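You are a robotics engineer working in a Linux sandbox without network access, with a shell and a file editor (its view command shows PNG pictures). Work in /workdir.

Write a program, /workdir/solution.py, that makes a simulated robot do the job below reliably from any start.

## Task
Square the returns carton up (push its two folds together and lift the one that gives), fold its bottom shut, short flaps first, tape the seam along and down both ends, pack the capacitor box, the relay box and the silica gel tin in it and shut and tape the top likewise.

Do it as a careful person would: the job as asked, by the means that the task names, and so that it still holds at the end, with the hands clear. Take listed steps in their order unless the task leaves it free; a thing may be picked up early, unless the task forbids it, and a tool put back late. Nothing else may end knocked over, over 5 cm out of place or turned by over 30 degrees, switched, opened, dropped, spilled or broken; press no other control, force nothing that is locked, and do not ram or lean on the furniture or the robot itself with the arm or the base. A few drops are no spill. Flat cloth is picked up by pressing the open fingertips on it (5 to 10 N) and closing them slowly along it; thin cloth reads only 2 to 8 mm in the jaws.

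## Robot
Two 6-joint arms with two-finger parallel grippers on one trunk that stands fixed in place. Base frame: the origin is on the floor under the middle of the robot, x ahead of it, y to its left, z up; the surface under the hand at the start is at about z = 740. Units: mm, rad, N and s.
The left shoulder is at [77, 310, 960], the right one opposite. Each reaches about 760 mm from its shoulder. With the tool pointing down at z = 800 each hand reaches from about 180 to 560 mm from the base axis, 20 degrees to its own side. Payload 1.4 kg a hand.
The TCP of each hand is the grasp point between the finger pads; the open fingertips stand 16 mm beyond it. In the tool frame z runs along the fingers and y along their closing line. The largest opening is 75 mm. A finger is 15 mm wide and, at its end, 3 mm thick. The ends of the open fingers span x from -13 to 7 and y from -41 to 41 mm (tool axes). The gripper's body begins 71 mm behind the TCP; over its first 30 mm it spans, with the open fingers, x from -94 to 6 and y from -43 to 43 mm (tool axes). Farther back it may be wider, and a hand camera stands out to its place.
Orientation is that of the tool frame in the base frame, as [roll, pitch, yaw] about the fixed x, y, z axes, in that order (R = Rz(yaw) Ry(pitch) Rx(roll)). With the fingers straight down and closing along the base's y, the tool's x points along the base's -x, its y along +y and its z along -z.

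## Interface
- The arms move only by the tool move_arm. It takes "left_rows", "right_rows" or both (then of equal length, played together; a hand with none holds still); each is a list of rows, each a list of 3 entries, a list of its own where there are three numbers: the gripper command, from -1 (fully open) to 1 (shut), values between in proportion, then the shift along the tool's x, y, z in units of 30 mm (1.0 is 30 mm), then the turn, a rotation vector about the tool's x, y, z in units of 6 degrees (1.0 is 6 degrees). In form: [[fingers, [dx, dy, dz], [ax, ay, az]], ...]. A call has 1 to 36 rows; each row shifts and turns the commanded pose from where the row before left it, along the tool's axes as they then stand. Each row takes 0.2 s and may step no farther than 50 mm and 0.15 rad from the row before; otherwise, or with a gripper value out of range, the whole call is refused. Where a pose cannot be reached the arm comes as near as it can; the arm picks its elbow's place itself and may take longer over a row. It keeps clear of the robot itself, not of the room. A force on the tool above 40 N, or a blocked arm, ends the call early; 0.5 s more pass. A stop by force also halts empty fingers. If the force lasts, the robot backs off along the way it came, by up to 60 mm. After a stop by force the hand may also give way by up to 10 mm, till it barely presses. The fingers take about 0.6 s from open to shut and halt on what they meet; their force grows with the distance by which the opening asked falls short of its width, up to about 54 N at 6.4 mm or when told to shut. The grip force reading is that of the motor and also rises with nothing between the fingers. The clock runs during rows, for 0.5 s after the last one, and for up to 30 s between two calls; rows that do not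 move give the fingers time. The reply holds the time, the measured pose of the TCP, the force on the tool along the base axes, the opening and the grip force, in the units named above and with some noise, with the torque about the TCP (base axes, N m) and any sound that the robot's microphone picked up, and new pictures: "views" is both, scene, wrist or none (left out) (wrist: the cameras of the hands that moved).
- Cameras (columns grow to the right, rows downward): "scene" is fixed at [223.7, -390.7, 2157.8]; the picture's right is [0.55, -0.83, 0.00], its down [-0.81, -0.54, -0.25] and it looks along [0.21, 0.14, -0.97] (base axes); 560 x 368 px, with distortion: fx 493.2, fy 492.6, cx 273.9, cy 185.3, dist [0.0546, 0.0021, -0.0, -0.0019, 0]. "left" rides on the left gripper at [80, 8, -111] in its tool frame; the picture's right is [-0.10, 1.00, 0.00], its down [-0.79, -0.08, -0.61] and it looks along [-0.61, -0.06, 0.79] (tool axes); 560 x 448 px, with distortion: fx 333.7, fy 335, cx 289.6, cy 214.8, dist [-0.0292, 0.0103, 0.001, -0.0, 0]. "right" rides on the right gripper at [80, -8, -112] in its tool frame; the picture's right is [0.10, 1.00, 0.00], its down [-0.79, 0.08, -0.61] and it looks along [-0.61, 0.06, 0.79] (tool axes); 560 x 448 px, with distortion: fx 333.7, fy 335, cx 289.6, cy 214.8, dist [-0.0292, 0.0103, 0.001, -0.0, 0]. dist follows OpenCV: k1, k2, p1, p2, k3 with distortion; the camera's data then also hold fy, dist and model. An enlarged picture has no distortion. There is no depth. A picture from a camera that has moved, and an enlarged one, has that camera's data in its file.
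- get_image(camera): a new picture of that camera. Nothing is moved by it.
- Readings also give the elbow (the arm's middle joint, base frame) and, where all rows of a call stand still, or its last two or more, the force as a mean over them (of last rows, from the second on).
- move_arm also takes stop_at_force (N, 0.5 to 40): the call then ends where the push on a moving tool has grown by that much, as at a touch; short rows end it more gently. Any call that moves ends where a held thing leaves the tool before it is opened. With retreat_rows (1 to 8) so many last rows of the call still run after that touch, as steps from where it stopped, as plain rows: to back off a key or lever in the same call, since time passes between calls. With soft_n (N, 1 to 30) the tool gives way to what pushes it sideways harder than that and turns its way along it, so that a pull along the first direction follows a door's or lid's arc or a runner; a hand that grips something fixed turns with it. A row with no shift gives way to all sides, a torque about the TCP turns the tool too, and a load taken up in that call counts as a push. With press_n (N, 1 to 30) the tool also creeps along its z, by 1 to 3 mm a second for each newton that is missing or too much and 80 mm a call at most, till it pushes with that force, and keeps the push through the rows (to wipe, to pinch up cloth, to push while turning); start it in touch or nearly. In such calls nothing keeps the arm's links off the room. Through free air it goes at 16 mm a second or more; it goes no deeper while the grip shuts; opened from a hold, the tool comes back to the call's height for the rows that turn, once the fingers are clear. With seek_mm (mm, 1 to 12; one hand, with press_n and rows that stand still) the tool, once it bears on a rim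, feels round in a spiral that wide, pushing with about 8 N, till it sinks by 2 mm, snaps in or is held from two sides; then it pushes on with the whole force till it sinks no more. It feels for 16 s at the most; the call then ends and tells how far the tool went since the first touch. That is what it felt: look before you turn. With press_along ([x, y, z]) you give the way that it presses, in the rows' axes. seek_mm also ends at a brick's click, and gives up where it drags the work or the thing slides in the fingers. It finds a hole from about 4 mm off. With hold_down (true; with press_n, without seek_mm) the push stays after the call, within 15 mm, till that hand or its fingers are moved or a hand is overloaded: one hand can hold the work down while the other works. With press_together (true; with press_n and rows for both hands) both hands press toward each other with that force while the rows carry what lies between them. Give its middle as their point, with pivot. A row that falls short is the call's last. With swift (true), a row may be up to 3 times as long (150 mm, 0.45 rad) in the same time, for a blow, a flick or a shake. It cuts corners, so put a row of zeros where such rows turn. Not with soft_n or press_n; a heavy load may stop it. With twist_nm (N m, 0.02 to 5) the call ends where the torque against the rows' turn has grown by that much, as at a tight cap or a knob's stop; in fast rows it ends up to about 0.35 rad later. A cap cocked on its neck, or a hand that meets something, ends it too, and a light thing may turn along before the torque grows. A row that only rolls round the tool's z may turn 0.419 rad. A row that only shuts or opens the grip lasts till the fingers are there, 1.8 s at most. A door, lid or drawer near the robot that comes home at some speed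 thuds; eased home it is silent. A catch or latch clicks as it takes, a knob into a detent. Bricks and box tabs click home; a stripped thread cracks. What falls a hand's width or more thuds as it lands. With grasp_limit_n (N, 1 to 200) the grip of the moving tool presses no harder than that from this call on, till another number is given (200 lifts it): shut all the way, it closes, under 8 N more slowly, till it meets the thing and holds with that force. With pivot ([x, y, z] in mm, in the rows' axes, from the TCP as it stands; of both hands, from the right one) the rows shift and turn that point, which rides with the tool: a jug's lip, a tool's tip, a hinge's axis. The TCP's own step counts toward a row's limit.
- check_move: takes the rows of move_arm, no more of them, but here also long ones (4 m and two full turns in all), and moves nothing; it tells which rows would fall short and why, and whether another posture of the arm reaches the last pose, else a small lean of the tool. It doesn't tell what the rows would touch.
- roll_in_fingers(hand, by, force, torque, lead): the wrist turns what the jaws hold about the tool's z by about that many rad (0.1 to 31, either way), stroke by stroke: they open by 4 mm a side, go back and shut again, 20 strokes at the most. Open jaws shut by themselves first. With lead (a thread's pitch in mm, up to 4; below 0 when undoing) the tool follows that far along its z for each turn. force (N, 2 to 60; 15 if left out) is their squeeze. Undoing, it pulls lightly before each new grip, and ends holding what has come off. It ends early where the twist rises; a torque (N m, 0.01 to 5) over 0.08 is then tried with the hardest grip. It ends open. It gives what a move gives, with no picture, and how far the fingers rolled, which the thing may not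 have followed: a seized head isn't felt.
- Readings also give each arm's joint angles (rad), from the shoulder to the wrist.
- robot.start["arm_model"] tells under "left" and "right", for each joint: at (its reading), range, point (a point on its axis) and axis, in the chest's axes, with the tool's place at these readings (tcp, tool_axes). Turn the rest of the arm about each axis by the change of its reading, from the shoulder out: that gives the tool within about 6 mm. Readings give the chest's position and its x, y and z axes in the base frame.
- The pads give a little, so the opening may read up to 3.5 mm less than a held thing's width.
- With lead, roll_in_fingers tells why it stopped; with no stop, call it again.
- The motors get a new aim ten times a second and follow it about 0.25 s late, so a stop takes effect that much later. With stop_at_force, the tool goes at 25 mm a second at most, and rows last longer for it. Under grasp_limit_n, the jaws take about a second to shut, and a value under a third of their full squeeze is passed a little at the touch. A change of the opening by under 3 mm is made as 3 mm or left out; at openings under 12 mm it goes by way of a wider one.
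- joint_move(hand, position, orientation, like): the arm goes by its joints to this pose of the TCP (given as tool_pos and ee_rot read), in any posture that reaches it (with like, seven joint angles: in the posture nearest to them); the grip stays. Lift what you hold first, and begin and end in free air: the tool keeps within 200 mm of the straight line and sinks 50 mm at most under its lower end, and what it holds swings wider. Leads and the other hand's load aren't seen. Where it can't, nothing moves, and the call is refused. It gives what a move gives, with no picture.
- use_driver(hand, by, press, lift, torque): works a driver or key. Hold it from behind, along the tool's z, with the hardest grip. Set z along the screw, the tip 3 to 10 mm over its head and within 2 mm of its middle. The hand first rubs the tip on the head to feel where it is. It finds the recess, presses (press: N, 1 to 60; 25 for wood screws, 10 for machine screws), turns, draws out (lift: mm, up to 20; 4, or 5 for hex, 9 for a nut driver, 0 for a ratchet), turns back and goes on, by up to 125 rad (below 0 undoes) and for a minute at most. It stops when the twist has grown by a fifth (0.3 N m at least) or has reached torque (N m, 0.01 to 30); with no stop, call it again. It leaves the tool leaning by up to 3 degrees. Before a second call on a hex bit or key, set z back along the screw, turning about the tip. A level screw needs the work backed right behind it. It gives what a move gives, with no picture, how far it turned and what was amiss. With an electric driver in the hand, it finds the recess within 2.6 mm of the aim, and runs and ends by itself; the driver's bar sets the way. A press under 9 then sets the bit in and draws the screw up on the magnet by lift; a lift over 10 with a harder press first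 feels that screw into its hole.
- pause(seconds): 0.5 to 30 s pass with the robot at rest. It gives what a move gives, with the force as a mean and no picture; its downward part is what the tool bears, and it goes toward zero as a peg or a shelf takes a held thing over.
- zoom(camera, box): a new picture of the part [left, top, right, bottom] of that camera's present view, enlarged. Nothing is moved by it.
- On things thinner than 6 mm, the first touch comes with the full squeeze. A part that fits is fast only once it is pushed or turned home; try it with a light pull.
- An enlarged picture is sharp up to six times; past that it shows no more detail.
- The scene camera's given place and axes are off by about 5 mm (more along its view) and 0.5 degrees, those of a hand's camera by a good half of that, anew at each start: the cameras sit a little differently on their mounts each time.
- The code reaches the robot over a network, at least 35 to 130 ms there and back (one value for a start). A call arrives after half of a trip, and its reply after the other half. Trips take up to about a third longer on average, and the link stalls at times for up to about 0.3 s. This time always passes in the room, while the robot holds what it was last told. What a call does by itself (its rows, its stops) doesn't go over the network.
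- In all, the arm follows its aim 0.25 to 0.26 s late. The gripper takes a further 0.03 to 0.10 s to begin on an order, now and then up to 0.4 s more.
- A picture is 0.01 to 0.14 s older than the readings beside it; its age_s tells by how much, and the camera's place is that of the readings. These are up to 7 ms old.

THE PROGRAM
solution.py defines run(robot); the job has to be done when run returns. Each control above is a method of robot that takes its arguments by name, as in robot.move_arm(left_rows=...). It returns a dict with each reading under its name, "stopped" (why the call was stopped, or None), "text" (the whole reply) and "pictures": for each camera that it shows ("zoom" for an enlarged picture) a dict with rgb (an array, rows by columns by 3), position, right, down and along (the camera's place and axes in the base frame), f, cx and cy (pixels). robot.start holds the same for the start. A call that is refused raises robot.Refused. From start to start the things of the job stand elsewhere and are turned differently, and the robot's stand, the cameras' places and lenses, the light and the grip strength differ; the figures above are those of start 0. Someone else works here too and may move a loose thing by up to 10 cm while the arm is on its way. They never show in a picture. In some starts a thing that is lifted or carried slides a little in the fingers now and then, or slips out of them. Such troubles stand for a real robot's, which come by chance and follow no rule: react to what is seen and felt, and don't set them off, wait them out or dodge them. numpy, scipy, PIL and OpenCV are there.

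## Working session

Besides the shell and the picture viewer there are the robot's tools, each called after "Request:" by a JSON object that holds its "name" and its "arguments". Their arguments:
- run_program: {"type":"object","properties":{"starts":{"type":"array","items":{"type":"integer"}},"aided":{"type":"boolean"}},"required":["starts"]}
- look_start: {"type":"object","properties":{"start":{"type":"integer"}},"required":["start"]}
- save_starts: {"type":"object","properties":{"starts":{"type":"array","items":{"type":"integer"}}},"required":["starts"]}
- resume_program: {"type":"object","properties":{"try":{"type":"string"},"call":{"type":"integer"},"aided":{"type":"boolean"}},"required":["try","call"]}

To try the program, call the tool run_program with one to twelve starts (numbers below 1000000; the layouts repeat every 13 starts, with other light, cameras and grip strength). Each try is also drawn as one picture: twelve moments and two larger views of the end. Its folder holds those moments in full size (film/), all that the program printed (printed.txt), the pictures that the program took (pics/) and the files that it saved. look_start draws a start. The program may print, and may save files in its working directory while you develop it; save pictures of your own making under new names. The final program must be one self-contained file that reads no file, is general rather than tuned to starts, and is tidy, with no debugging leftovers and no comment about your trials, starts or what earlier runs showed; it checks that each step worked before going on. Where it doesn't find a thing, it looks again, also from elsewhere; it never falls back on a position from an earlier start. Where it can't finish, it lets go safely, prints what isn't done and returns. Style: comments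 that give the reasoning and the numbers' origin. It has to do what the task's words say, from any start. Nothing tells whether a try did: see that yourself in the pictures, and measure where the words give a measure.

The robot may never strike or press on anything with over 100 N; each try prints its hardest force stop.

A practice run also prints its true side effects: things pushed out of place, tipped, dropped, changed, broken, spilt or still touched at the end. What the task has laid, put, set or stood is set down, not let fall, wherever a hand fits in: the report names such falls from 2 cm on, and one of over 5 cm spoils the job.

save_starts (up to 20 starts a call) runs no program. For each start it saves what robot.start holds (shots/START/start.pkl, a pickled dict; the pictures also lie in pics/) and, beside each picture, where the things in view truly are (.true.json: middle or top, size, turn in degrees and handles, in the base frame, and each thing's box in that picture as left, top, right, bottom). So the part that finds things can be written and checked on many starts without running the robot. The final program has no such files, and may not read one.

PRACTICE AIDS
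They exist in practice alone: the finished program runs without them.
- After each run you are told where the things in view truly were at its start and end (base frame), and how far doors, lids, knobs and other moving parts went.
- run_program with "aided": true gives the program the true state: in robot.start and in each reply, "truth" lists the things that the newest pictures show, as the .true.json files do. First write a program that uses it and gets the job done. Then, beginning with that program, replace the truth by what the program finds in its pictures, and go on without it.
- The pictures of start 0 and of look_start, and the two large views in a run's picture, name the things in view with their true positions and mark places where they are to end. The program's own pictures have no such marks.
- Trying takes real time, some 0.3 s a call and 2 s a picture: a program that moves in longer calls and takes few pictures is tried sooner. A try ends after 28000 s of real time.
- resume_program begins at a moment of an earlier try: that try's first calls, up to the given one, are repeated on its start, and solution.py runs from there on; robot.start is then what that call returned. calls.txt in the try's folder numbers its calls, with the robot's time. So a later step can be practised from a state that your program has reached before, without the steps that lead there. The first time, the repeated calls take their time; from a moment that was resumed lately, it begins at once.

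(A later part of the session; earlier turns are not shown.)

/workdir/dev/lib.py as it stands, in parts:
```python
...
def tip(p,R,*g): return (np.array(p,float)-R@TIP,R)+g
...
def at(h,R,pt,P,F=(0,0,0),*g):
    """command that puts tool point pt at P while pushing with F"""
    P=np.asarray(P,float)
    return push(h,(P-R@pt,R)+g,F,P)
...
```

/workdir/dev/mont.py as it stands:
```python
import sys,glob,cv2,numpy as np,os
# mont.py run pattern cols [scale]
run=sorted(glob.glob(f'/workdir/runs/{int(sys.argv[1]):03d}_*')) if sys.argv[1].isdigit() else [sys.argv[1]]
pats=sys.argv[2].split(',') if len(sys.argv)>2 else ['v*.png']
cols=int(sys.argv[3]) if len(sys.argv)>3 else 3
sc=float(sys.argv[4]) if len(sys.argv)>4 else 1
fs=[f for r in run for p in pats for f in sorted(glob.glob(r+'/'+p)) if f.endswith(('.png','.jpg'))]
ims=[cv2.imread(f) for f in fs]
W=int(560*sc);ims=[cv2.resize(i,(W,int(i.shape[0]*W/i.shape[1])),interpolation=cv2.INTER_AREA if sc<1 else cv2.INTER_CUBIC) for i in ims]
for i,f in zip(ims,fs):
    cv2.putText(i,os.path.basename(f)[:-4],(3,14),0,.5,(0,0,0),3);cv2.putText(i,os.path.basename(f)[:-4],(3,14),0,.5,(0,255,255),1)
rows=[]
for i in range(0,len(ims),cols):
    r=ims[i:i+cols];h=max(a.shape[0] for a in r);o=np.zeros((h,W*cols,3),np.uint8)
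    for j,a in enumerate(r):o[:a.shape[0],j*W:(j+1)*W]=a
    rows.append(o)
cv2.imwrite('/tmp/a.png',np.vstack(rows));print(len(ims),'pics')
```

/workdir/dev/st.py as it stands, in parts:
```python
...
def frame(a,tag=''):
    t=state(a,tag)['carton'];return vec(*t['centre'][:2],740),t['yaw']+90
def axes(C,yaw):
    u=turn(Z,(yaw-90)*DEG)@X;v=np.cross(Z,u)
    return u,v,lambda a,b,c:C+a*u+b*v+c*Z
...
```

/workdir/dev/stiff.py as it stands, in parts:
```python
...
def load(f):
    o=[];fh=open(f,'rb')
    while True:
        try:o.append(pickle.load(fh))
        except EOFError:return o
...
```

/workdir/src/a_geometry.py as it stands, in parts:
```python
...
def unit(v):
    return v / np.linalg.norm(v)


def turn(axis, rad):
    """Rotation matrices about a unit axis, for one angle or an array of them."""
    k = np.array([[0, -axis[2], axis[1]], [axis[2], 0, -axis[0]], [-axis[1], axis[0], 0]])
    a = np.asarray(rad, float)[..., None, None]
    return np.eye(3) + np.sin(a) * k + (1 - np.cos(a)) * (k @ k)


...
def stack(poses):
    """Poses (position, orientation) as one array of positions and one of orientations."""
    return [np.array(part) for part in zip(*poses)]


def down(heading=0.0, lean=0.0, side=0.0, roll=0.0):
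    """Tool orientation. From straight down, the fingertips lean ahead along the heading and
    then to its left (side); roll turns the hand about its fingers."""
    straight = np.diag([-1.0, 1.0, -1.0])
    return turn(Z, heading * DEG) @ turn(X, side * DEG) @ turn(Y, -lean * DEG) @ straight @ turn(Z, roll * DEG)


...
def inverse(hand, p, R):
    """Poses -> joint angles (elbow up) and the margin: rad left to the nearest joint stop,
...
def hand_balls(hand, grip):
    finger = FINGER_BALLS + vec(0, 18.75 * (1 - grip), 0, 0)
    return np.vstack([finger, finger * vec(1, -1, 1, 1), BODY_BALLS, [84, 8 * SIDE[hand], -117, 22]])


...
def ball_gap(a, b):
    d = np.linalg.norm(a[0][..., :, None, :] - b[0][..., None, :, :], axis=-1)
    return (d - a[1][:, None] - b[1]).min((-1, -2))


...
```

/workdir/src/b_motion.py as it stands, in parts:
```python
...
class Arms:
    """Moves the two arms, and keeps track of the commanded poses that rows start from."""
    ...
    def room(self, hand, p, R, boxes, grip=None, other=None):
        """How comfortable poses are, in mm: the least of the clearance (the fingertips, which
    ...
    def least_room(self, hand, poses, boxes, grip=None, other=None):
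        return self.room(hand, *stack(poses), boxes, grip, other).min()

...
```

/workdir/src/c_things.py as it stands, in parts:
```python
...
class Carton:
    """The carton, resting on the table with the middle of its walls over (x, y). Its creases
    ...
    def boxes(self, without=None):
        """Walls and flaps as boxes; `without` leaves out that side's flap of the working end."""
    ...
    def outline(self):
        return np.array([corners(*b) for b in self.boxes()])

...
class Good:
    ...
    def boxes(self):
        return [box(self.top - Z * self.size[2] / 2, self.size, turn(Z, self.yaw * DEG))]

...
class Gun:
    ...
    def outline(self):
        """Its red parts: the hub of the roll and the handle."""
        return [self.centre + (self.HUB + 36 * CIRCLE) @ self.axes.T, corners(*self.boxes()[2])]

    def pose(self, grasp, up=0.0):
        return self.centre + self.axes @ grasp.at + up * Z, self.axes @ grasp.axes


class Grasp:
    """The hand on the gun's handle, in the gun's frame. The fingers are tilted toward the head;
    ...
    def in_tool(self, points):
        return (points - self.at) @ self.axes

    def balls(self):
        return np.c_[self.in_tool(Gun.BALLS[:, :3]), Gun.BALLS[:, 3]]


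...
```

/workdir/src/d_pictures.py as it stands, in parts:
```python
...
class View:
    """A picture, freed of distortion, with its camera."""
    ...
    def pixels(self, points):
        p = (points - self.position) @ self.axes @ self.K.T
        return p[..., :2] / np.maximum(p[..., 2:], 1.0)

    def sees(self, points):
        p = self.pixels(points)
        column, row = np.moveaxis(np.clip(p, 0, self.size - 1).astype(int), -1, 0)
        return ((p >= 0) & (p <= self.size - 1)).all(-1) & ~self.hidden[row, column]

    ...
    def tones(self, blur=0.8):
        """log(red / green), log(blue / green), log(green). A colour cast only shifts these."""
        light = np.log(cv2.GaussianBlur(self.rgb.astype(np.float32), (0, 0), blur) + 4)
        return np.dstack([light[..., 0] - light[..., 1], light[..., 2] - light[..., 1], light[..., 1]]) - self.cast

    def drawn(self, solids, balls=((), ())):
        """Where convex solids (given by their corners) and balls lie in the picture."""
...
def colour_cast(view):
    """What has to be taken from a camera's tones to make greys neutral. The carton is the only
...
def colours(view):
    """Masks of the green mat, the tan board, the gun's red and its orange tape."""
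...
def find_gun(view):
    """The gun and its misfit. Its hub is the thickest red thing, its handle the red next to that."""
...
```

```bash
cd /workdir; export OMP_NUM_THREADS=1 OPENBLAS_NUM_THREADS=1; cat > /tmp/r2.py <<'E'
import sys;sys.path.insert(0,'/workdir/dev')
from dbg import *
class Rb:start=pickle.load(open('/workdir/shots/6/start.pkl','rb'))
a=Arms(Rb)
def poses(c,G,p0=-8,p1=55):
    rp=G.in_tool(Gun.ROLLER)
    S=[(170,-68,p0),(136,-68,p0),(136,0,p0),(124,12,p0+6),(60,12,10),(0,12,15),(-60,12,35),(-124,12,p1),(-160,0,p1),(-136,-68,p1),(-215,-40,p1-20),(-205,50,p1-30)]
    o=[]
    for u,h,psi in S:
        R=c.frame@turn(Y,-psi*DEG)@np.c_[-Z,X,-Y]@G.axes
        o.append((c.at(u,0,c.top()+h)-R@rp,R))
    return stack(o)
def ev(c,G):
    p,R=poses(c,G);a.load['right']=np.zeros((0,4))
    r=a.room('right',p,R,c.boxes(),.4)
    a.load['right']=G.balls()
    B=a.balls('right',inverse('right',p,R)[0],.4)
    # hold 1
    best1=-99
    for lean in (35,42,50):
        h=tip('left',down(c.yaw-90,lean),c.at(-55,0,c.top()))
        L=a.balls('left',inverse('left',*h)[0],-1)
        best1=max(best1,min(ball_gap((B[0][:6],B[1]),L).min(),a.least_room('left',[h],[],-1)))
    best2=(-99,)
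    for hd,lean,side in itertools.product((-60,-90,-120,-150),(20,35,50),(-40,-20,0)):
        h=tip('left',down(c.yaw+hd,lean,side),c.at(-80,66,c.top()))
        L=a.balls('left',inverse('left',*h)[0],1)
        best2=max(best2,(min(ball_gap((B[0][5:],B[1]),L).min(),a.least_room('left',[h],c.but(yaw=c.yaw).boxes()[:0],1)),hd,lean,side))
    return f"{r.min():3.0f}/{r.argmin():<2d},{best1:3.0f},{best2[0]:3.0f}"
for tilt in (0,10,18):
  G=Grasp(tilt,1)
  for under in (OPEN,SHUT):
    print('tilt',tilt,under)
    for yaw in (5,15,25,35,45):
        print(yaw,' | '.join(' '.join(ev(Carton(x,y,yaw,flaps=SHUT,under=under),G) for x in (420,460)) for y in (-130,-180,-240)))
a.load['right']=np.zeros((0,4))
for tilt in (0,10,18,25):
    G=Grasp(tilt,1)
    print(tilt,[[int(a.least_room('right',[g.pose(G,up) for up in (0,70)],g.boxes()[:2],-.6)) for g in [Gun(x,y,yaw) for yaw in(40,55,70)]] for x,y in ((496,-468),(473,-597),(379,-546),(442,-699),(537,-572),(420,-520))])
E
python3 /tmp/r2.py
```

```text
tilt 0 (0, 0, 0, 0)
5  28/11, 36,-47  22/11, 35,-54 |  41/8 , 36,-41  40/11, 23,-41 |  46/8 , 19,-37  54/8 ,  5,-41
15  47/8 , 36,-30  43/11, 36,-39 |  50/8 , 36,-30  58/8 , 34,-36 |  48/9 , 29,-30  50/9 , 16,-34
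25  56/9 , 36,-17  58/9 , 36,-22 |  48/9 , 36,-15  50/9 , 36,-26 |  42/9 , 34, -2  43/9 , 23, -7
35  46/8 , 36, 13  48/9 , 36,  3 |  42/9 , 36, 29  42/9 , 36, 19 |  27/9 , 36, 37  31/9 , 25, 27
45  25/8 , 36, 41  42/9 , 36, 37 |  27/9 , 36, 41  29/9 , 36, 37 |   7/9 , 33, 37   9/9 , 24, 37
tilt 0 (90, 90, 90, 90)
5  21/1 , 36,-37  31/8 , 36,-37 |  26/1 , 36,-37  34/1 , 35,-40 |  28/9 , 31,-38  33/9 , 17,-38
15  33/1 , 36,-25  37/1 , 36,-23 |  29/9 , 36,-17  32/9 , 36,-19 |  13/9 , 36,-22  18/9 , 27,-23
25  27/9 , 36, 14  30/9 , 36, -8 |  14/9 , 36, 10  17/9 , 36, -6 |  -2/9 , 36, 13   2/9 , 34, -4
35  12/9 , 36, 37  14/9 , 36, 26 |  -2/9 , 36, 37   1/9 , 36, 32 | -20/9 , 36, 37 -16/9 , 36, 35
45  -5/9 , 36, 41  -3/9 , 36, 41 | -20/9 , 36, 41 -18/9 , 36, 39 | -48/9 , 36, 40 -42/9 , 35, 37
tilt 10 (0, 0, 0, 0)
5   4/11, 36,-47  -1/11, 35,-49 |  23/11, 36,-49  17/11, 23,-49 |  32/8 , 19,-37  38/11,  5,-38
15  25/11, 36,-40  21/11, 36,-43 |  36/8 , 36,-37  38/11, 34,-40 |  40/8 , 29,-30  49/8 , 16,-34
25  42/8 , 36,-17  42/11, 36,-28 |  44/8 , 36,-15  53/8 , 36,-26 |  47/8 , 34, -2  54/2 , 23, -7
35  39/8 , 36, 13  54/2 , 36,  3 |  42/8 , 36, 29  47/2 , 36, 19 |  39/0 , 36, 37  36/2 , 25, 27
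45  16/8 , 36, 41  35/2 , 36, 37 |  19/8 , 36, 41  28/2 , 36, 37 |  21/9 , 33, 37  16/2 , 24, 37
tilt 10 (90, 90, 90, 90)
5  19/8 , 36,-34  14/8 , 36,-41 |  28/8 , 36,-43  35/8 , 35,-45 |  32/8 , 31,-43  40/8 , 17,-43
15  33/8 , 36,-36  41/8 , 36,-37 |  36/8 , 36,-18  44/8 , 36,-29 |  40/8 , 36,-23  49/8 , 27,-30
25  30/9 , 36,  8  50/8 , 36, -8 |  30/9 , 36, 10  51/9 , 36, -6 |  30/9 , 36, 13  37/9 , 34, -4
35  14/9 , 36, 37  45/9 , 36, 26 |  14/9 , 36, 37  34/9 , 36, 32 |  14/9 , 36, 37  21/9 , 36, 35
45   8/9 , 36, 41  29/9 , 36, 41 |   8/9 , 36, 41  18/9 , 36, 39 |   6/9 , 36, 40   5/9 , 35, 37
tilt 18 (0, 0, 0, 0)
5 -19/8 , 36,-38 -21/11, 35,-44 |   1/11, 36,-52  -3/11, 23,-48 |  22/11, 19,-37  18/11,  5,-42
15   4/11, 36,-43   1/11, 36,-47 |  22/11, 36,-41  19/11, 34,-44 |  32/8 , 29,-30  38/11, 16,-34
25  26/11, 36,-19  23/11, 36,-37 |  35/8 , 36,-15  40/11, 36,-26 |  38/8 , 34, -2  37/2 , 23, -7
35  39/8 , 36, 13  37/2 , 36,  3 |  42/8 , 36, 29  30/2 , 36, 19 |  30/2 , 36, 37  18/2 , 25, 27
45  13/8 , 36, 41  18/2 , 36, 37 |  14/8 , 36, 41  10/2 , 36, 37 |  10/2 , 33, 37  -3/2 , 24, 37
tilt 18 (90, 90, 90, 90)
5  -6/8 , 36,-34  -7/8 , 36,-43 |  20/8 , 36,-39  17/8 , 35,-44 |  26/8 , 31,-44  32/8 , 17,-47
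15  26/8 , 36,-40  24/8 , 36,-40 |  29/8 , 36,-35  35/8 , 36,-40 |  32/8 , 36,-27  40/8 , 27,-38
25  28/9 , 36, -2  41/8 , 36,-14 |  28/9 , 36, 10  44/8 , 36, -6 |  28/9 , 36, 13  48/8 , 34, -4
35  19/9 , 36, 36  38/9 , 36, 26 |  19/9 , 36, 37  38/9 , 36, 32 |  19/9 , 36, 37  38/9 , 36, 35
45  13/8 , 36, 41  27/9 , 36, 41 |  14/8 , 36, 41  27/9 , 36, 39 |  16/8 , 36, 40  18/0 , 35, 37
0 [[21, 21, 8], [2, -11, -23], [35, 34, 25], [-28, -40, -51], [-11, -25, -38], [34, 33, 21]]
10 [[27, 22, 4], [3, -15, -31], [39, 32, 16], [-30, -47, -62], [-8, -26, -44], [39, 30, 13]]
18 [[31, 21, 0], [3, -18, -38], [37, 27, 9], [-32, -53, -71], [-6, -28, -49], [37, 27, 7]]
25 [[33, 21, -5], [3, -22, -44], [33, 23, 0], [-34, -58, -78], [-4, -30, -54], [33, 24, 1]]
```

```bash
cd /workdir; export OMP_NUM_THREADS=1 OPENBLAS_NUM_THREADS=1; cat > /tmp/r3.py <<'E'
import sys;sys.path.insert(0,'/workdir/dev')
from dbg import *
ims=[]
for s in sorted(int(os.path.basename(d)) for d in glob.glob('/workdir/shots/*')):
    st=pickle.load(open(f'/workdir/shots/{s}/start.pkl','rb'))
    v=View(st['pictures']['scene']);
    try:v=View(st['pictures']['scene'],colour_cast(v))
    except Trouble:pass
    g,m=find_gun(v)
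    print(s,s%13,g and (round(g.x),round(g.y),round(g.yaw),round(m,2),round(v.sees(np.vstack(g.outline())).mean(),2)),end=' | ')
    if s<13:ims.append(v.rgb[:,:,::-1])
ims+=[ims[0]*0]*3
cv2.imwrite('/tmp/a.png',cv2.resize(np.vstack([np.hstack(ims[i:i+4]) for i in range(0,16,4)]),None,fx=.8,fy=.8,interpolation=cv2.INTER_AREA))
E
python3 /tmp/r3.py
```

```text
0 0 (471, -608, -3, np.float64(0.08), np.float64(1.0)) | 1 1 None | 2 2 (528, -608, 22, np.float64(0.22), np.float64(1.0)) | 3 3 (490, -676, -11, np.float64(0.25), np.float64(1.0)) | 4 4 None | 5 5 (557, -612, 5, np.float64(0.21), np.float64(1.0)) | 6 6 (501, -469, -12, np.float64(0.21), np.float64(1.0)) | 7 7 None | 8 8 (484, -647, -2, np.float64(1.71), np.float64(1.0)) | 9 9 None | 10 10 (509, -529, -13, np.float64(0.51), np.float64(1.0)) | 11 11 (548, -585, 1, np.float64(0.15), np.float64(1.0)) | 12 12 (537, -586, -5, np.float64(0.14), np.float64(1.0)) | 13 0 (496, -599, -4, np.float64(0.12), np.float64(1.0)) | 14 1 None | 15 2 (516, -606, 21, np.float64(0.26), np.float64(1.0)) | 16 3 (504, -661, -11, np.float64(0.2), np.float64(1.0)) | 17 4 (449, -684, 7, np.float64(0.22), np.float64(1.0)) | 18 5 (560, -585, 2, np.float64(0.44), np.float64(1.0)) | 19 6 (503, -478, -12, np.float64(0.43), np.float64(1.0)) | 20 7 (361, -608, -7, np.float64(0.11), np.float64(1.0)) | 21 8 (482, -662, 7, np.float64(0.16), np.float64(1.0)) | 22 9 (501, -657, 15, np.float64(0.19), np.float64(1.0)) | 23 10 (490, -520, -13, np.float64(0.11), np.float64(1.0)) | 24 11 None | 25 12 (545, -569, -4, np.float64(0.1), np.float64(1.0)) | 26 0 (472, -588, -3, np.float64(0.13), np.float64(1.0)) | 27 1 None | 28 2 (531, -592, 19, np.float64(0.28), np.float64(1.0)) | 29 3 (491, -653, -10, np.float64(0.14), np.float64(1.0)) | 30 4 (447, -684, 11, np.float64(0.15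), np.float64(0.9)) | 31 5 (544, -592, 5, np.float64(0.1), np.float64(1.0)) | 32 6 (502, -465, -14, np.float64(0.41), np.float64(1.0)) | 
```

View /tmp/a.png

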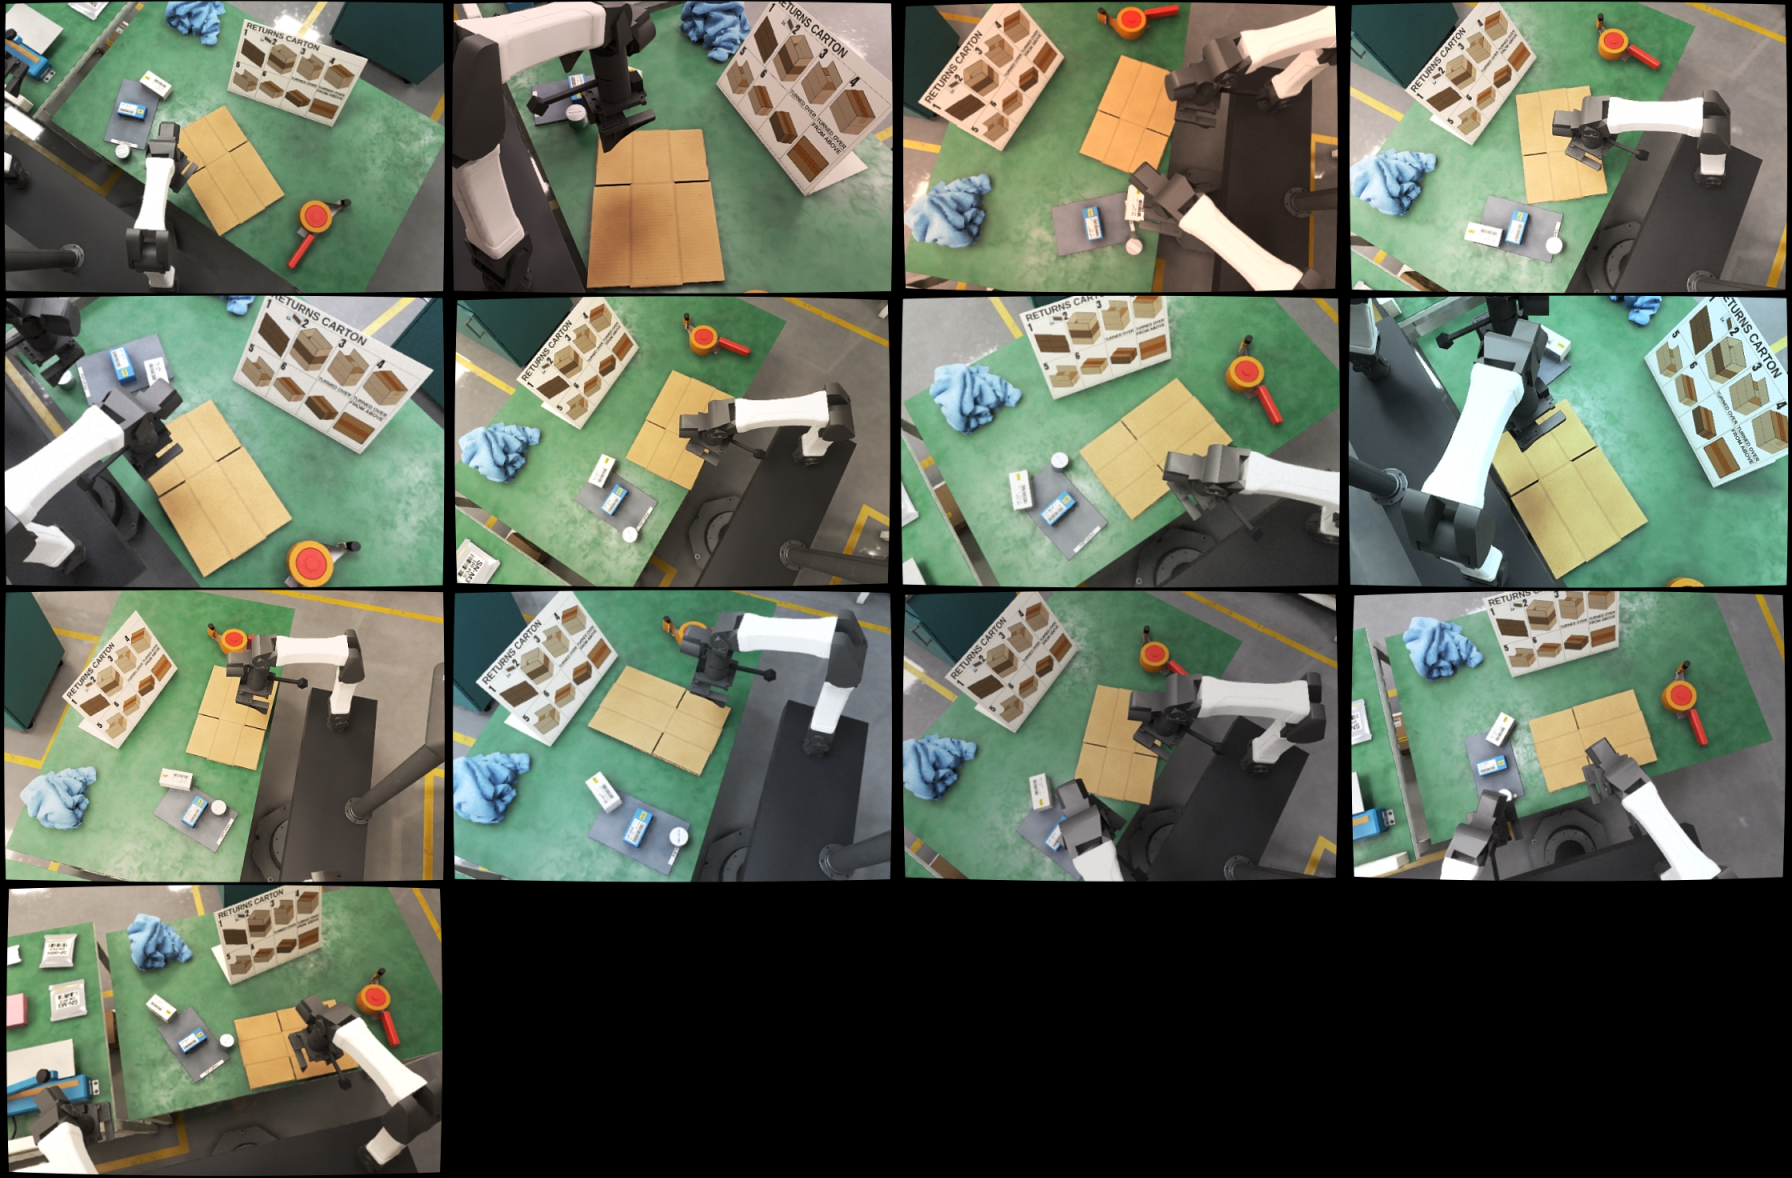

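```bash
cd /workdir; export OMP_NUM_THREADS=1 OPENBLAS_NUM_THREADS=1; cat > /tmp/r4.py <<'E'
import sys;sys.path.insert(0,'/workdir/dev')
from dbg import *
import __main__
GT={0:(473,-597,-4),1:(379,-546,-14),2:(518,-605,21),3:(492,-661,-10),4:(442,-699,9),6:(496,-468,-12),7:(361,-605,-8),9:(504,-667,16),10:(499,-525,-14),12:(537,-572,-4)}
V=[]
for d in sorted(glob.glob('/workdir/runs/051_*')):
    s=int(d.split('start')[1]);p,r=pickle.load(open(glob.glob(f'{d}/v*_wgun.pkl')[0],'rb'))
    V.append((View(p),GT[s%13],-1))
V+=[(pickle.load(open('/workdir/runs/061_start6/v031_right.pkl','rb')),(496,-468,-12),-.6),(pickle.load(open('/workdir/runs/061_start6/v032_right.pkl','rb')),(508,-465,54),-.6)]
ims=[]
for v,T,g in V:
    # tool pose from the camera
    cam=np.c_[unit(vec(.1,1,0)),unit(vec(-.79,.08,-.61)),unit(vec(-.61,.06,.79))];R=v.axes@cam.T;p=v.position-R@vec(80,-8,-112)
    B=hand_balls('right',g);v.hidden=v.drawn([],(p+B[:,:3]@R.T,B[:,3]-5))>0
    G,m=find_gun(v)
    im=v.rgb[:,:,::-1].copy();k=v.hidden.astype(np.uint8);im[cv2.dilate(k,np.ones((3,3)))>k]=(255,255,0)
    red,blue,light=np.moveaxis(v.tones(),-1,0)
    im2=im.copy();im2[colours(v)[2]]=(255,0,255)
    if G:
        k=v.drawn(G.outline());im2[cv2.dilate(k,np.ones((3,3)))>k]=(255,0,0)
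        hp=v.pixels(G.centre+G.axes@(Gun.HUB+vec(0,22,0))).astype(int).clip(0,440)
        print(vec(G.x,G.y,G.yaw)-T,round(m,2),round(float(red[hp[1],hp[0]]),2),round(float(blue[hp[1],hp[0]]),2))
    else:print(None)
    ims.append(cv2.resize(im2,(448,358)))
ims+=[ims[0]*0]*(-len(ims)%4);cv2.imwrite('/tmp/a.png',np.vstack([np.hstack(ims[i:i+4]) for i in range(0,len(ims),4)]))
E
python3 /tmp/r4.py
```

```text
[4.1 5.6 3.4] 0.09 0.59 -0.06
[-0.6 -3.5  2.8] 0.09 0.25 -0.0
[-11.8  -7.8   0.6] 0.07 0.62 -0.1
[11.  -6.7 -2.8] 0.13 0.67 -0.11
[ 3.2  7.1 -2.8] 0.07 0.62 -0.05
[-4.8 -0.6  1. ] 0.15 0.46 -0.06
[ 26.  -33.5  -3.3] 0.19 0.45 -0.2
[ 5.3 -5.8  3. ] 0.07 0.53 -0.1
[ 16.5 -21.3   1.5] 0.11 0.66 -0.13
[ 12.2 -14.   -1.1] 0.09 0.47 -0.13
[  2.8 -10.7  -1.1] 0.17 0.19 -0.05
None
```

View /tmp/a.png

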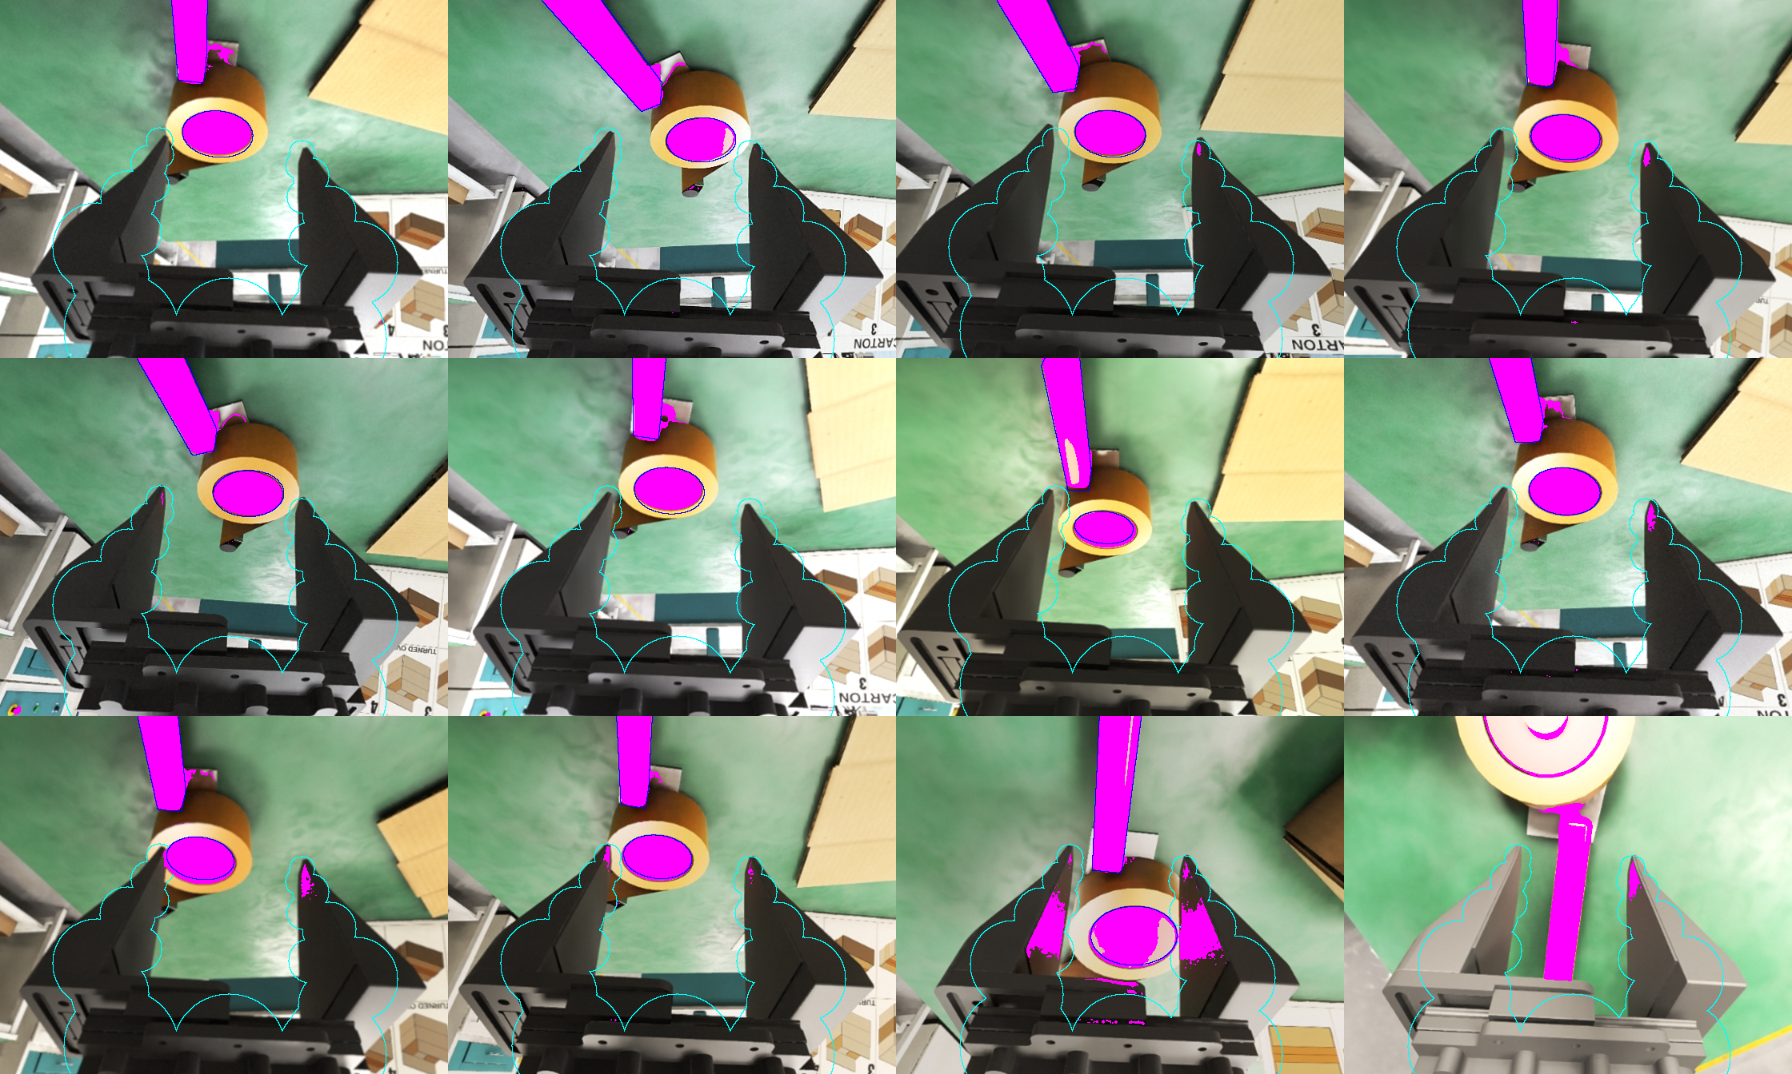

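```bash
cd /workdir; cat runs/048_start6/solution.py; grep -av "^   S" runs/048_start6/out.txt | cut -c1-40,75-150 | head -50; python3 dev/mont.py 48 'v*.png' 4 0.7
```

```text
import sys; sys.path.insert(0,'/workdir/dev')
from gn import *
def run(robot):
    quiet()
    a=resumed(robot,'044_start6');U=Up(a,mock=(451,-148,-85))
    g=grasp(-60,0,1);carry(a,g);r=Roll(a,U,g);r.off[1]=0;go=r.go
    a.move({'left':roofpose(U,250,-160)},step=10);state(a,'left off')
    a.travel({'left':(vec(470,330,850),down(-90,45))},U.boxes((90,90,90,90))+[box((550,260,765),(250,250,60))])
    go([(10,215,10,0,0)],'up');r.off[1]=22
    go([(10,215,10,0,0),(10,203,10,0,6)],'side22');go([(-25,203,10,0,6)],'side22');look(a,U.P(-40,0,180),250)
    go([(-25,215,10,0,0)],'up');r.off[1]=-20
    go([(-25,215,10,0,0),(-25,203,10,0,6)],'side-20');go([(-60,203,10,0,6)],'side-20');look(a,U.P(-40,0,180),250)
    go([(-60,215,10,0,0)],'up');r.off[1]=-4
    go([(-60,215,10,0,0),(-60,203,10,0,5)],'mid');go([(-75,203,10,0,5)],'mid')
    for p in(-10,-25,-35,-45,-55,-62):
        go([(-75,203,p,0,5)],f'cut{p}')
        if p in(-45,-62):look(a,U.P(-40,0,180),250)
    go([(-75,250,-50,0,0)],'up');wrist(a,'left');look(a,U.P(-40,0,180),250)
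    go([(-60,330,-20,0,0)],'up');wrist(a,'left');look(a,U.P(-40,0,180),250)
up t=368 | l [469 315 842] e=[-1 -1  1]  -2   2 -18] F=[ 2  1 -2] w=21.8
    roller [  7.3  -1.1 216.3]
side22 t=371 | l [469 315 842] e=[-1 -1 53] e=[-1  3  4] F=[0 0 1] w=21.8
    roller [  4.2  24.8 209.5]
side22 t=373 | l [469 315 842] e=[-1 -1  e=[0 0 3] F=[-2 -1  0] w=21.8
    roller [-26.4  25.6 208.9]
up t=376 | l [469 315 842] e=[-1 -1  1] e=[ -2   2 -17] F=[-1 -1 -5] w=21.8
    roller [-28.1  21.9 216.4]
side-20 t=379 | l [469 315 841] e=[-1 -1] e=[-1  2  3] F=[-1 -1  3] w=21.8
    roller [-29.4 -17.2 208.4]
side-20 t=382 | l [469 315 841] e=[-1 -1] e=[0 1 2] F=[-1 -1  0] w=21.8
    roller [-62.2 -16.4 207.7]
up t=384 | l [469 315 841] e=[-1 -1  1]  -1   1 -15] F=[-1 -2 -5] w=21.8
    roller [-62.3 -20.3 215.8]
   | heard: snap, rip
mid t=386 | l [469 315 841] e=[-1 -1  1][-2  1  1] F=[1 2 1] w=21.8
    roller [-64.5  -2.4 208.5]
   | heard: rip
mid t=388 | l [469 315 841] e=[-1 -1  1][-1 -1  0] F=[-2 -1  0] w=21.8
    roller [-76.7  -1.1 208.3]
cut-10 t=391 | l [469 315 841] e=[-1 -1 46] e=[0 2 5] F=[1 1 0] w=21.8
    roller [-76.2   3.4 212.9]
cut-25 t=394 | l [469 315 841] e=[-1 -1 24] e=[1 2 7] F=[1 0 0] w=21.8
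    roller [-75.5   4.8 214.4]
cut-35 t=396 | l [469 315 841] e=[-1 -1 02] e=[1 2 8] F=[0 1 1] w=21.8
    roller [-74.1   3.7 214.2]
cut-45 t=399 | l [469 315 841] e=[-1 -1  e=[ 0  4 16] F=[-1  0  5] w=21.8
    roller [-72.4   5.9 216.7]
cut-55 t=401 | l [469 315 841] e=[-1 -1 77] e=[ 2  1 37] F=[-1 -2 10] w=21.8
    roller [-69.7  16.5 237.8]
cut-62 t=403 | l [469 315 841] e=[-1 -1 67] e=[ 1 -4 50] F=[-2 -3 13] w=21.8
    roller [-65.5  20.4 250.5]
up t=408 | l [469 315 841] e=[-1 -1  1]  -2   1 -22] F=[ 0 -1 -5] w=21.8
    roller [-78.3  -5.1 252.6]
   | heard: snap
up t=415 | l [469 315 841] e=[-1 -1  1]  -2   0 -20] F=[-1  0 -5] w=21.8
    roller [-62.3  -7.8 332.1]
8 pics
```

View /tmp/a.png

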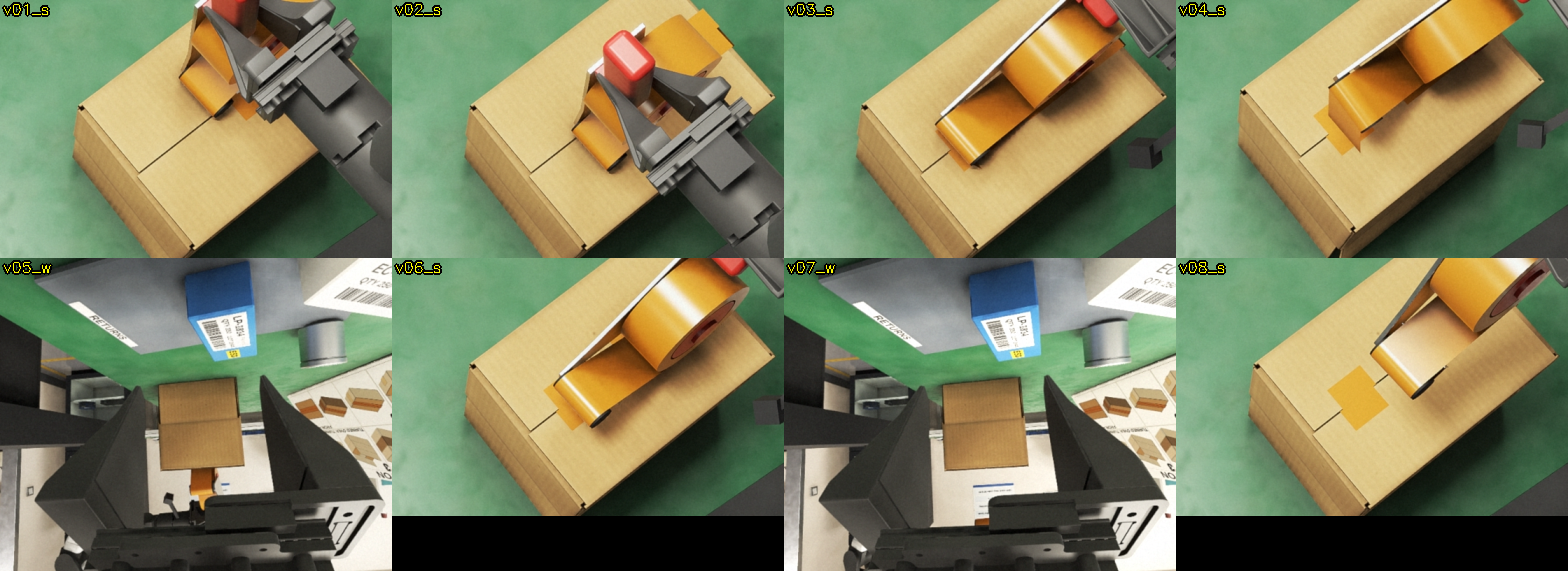

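```bash
cd /workdir; export OMP_NUM_THREADS=1 OPENBLAS_NUM_THREADS=1; cat > /tmp/r5.py <<'E'
import sys;sys.path.insert(0,'/workdir/dev')
from dbg import *
class Rb:start=pickle.load(open('/workdir/shots/6/start.pkl','rb'))
a=Arms(Rb)
GT={0:(473,-597,-4),1:(379,-546,-14),2:(518,-605,21),3:(492,-661,-10),4:(442,-699,9),5:(550,-598,4),6:(496,-468,-12),7:(361,-605,-8),8:(483,-655,3),9:(504,-667,16),10:(499,-525,-14),11:(548,-585,1),12:(537,-572,-4),'p':(430,-530,50)}
for k,g in GT.items():
    g=Gun(*g);o=[]
    for side in (0,10,20):
      for tilt in (0,15,30,45):
        G=Grasp(tilt,-1);G.axes=turn(X,-side*DEG)@G.axes
        o.append(int(a.least_room('right',[g.pose(G,up) for up in (0,70)],g.boxes()[:2],-.6)))
    print(k,o[:4],o[4:8],o[8:])
E
python3 /tmp/r5.py
```

```text
0 [5, 15, 25, 28] [1, 13, 24, 29] [-7, 4, 20, 25]
1 [7, 15, 25, 28] [1, 13, 24, 29] [-7, 4, 20, 25]
2 [-19, -4, 10, 23] [-2, 13, 24, 29] [-7, 4, 20, 25]
3 [-20, 4, 25, 28] [-9, 13, 24, 29] [-7, 4, 20, 25]
4 [-20, -5, 8, 21] [-3, 13, 24, 29] [-7, 4, 20, 25]
5 [-26, -3, 20, 28] [-14, 10, 24, 29] [-7, 4, 20, 25]
6 [6, 15, 25, 28] [1, 13, 24, 29] [-7, 4, 20, 25]
7 [6, 15, 25, 28] [1, 13, 24, 29] [-7, 4, 20, 25]
8 [-17, 2, 22, 28] [-3, 13, 24, 29] [-7, 4, 20, 25]
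9 [-32, -17, -3, 9] [-14, 1, 15, 27] [-7, 4, 20, 25]
10 [6, 15, 25, 28] [1, 13, 24, 29] [-7, 4, 20, 25]
11 [-21, 3, 25, 28] [-10, 13, 24, 29] [-7, 4, 20, 25]
12 [-12, 13, 25, 28] [-3, 13, 24, 29] [-7, 4, 20, 25]
p [7, 15, 25, 22] [1, 13, 24, 19] [-7, 4, 20, 18]
```

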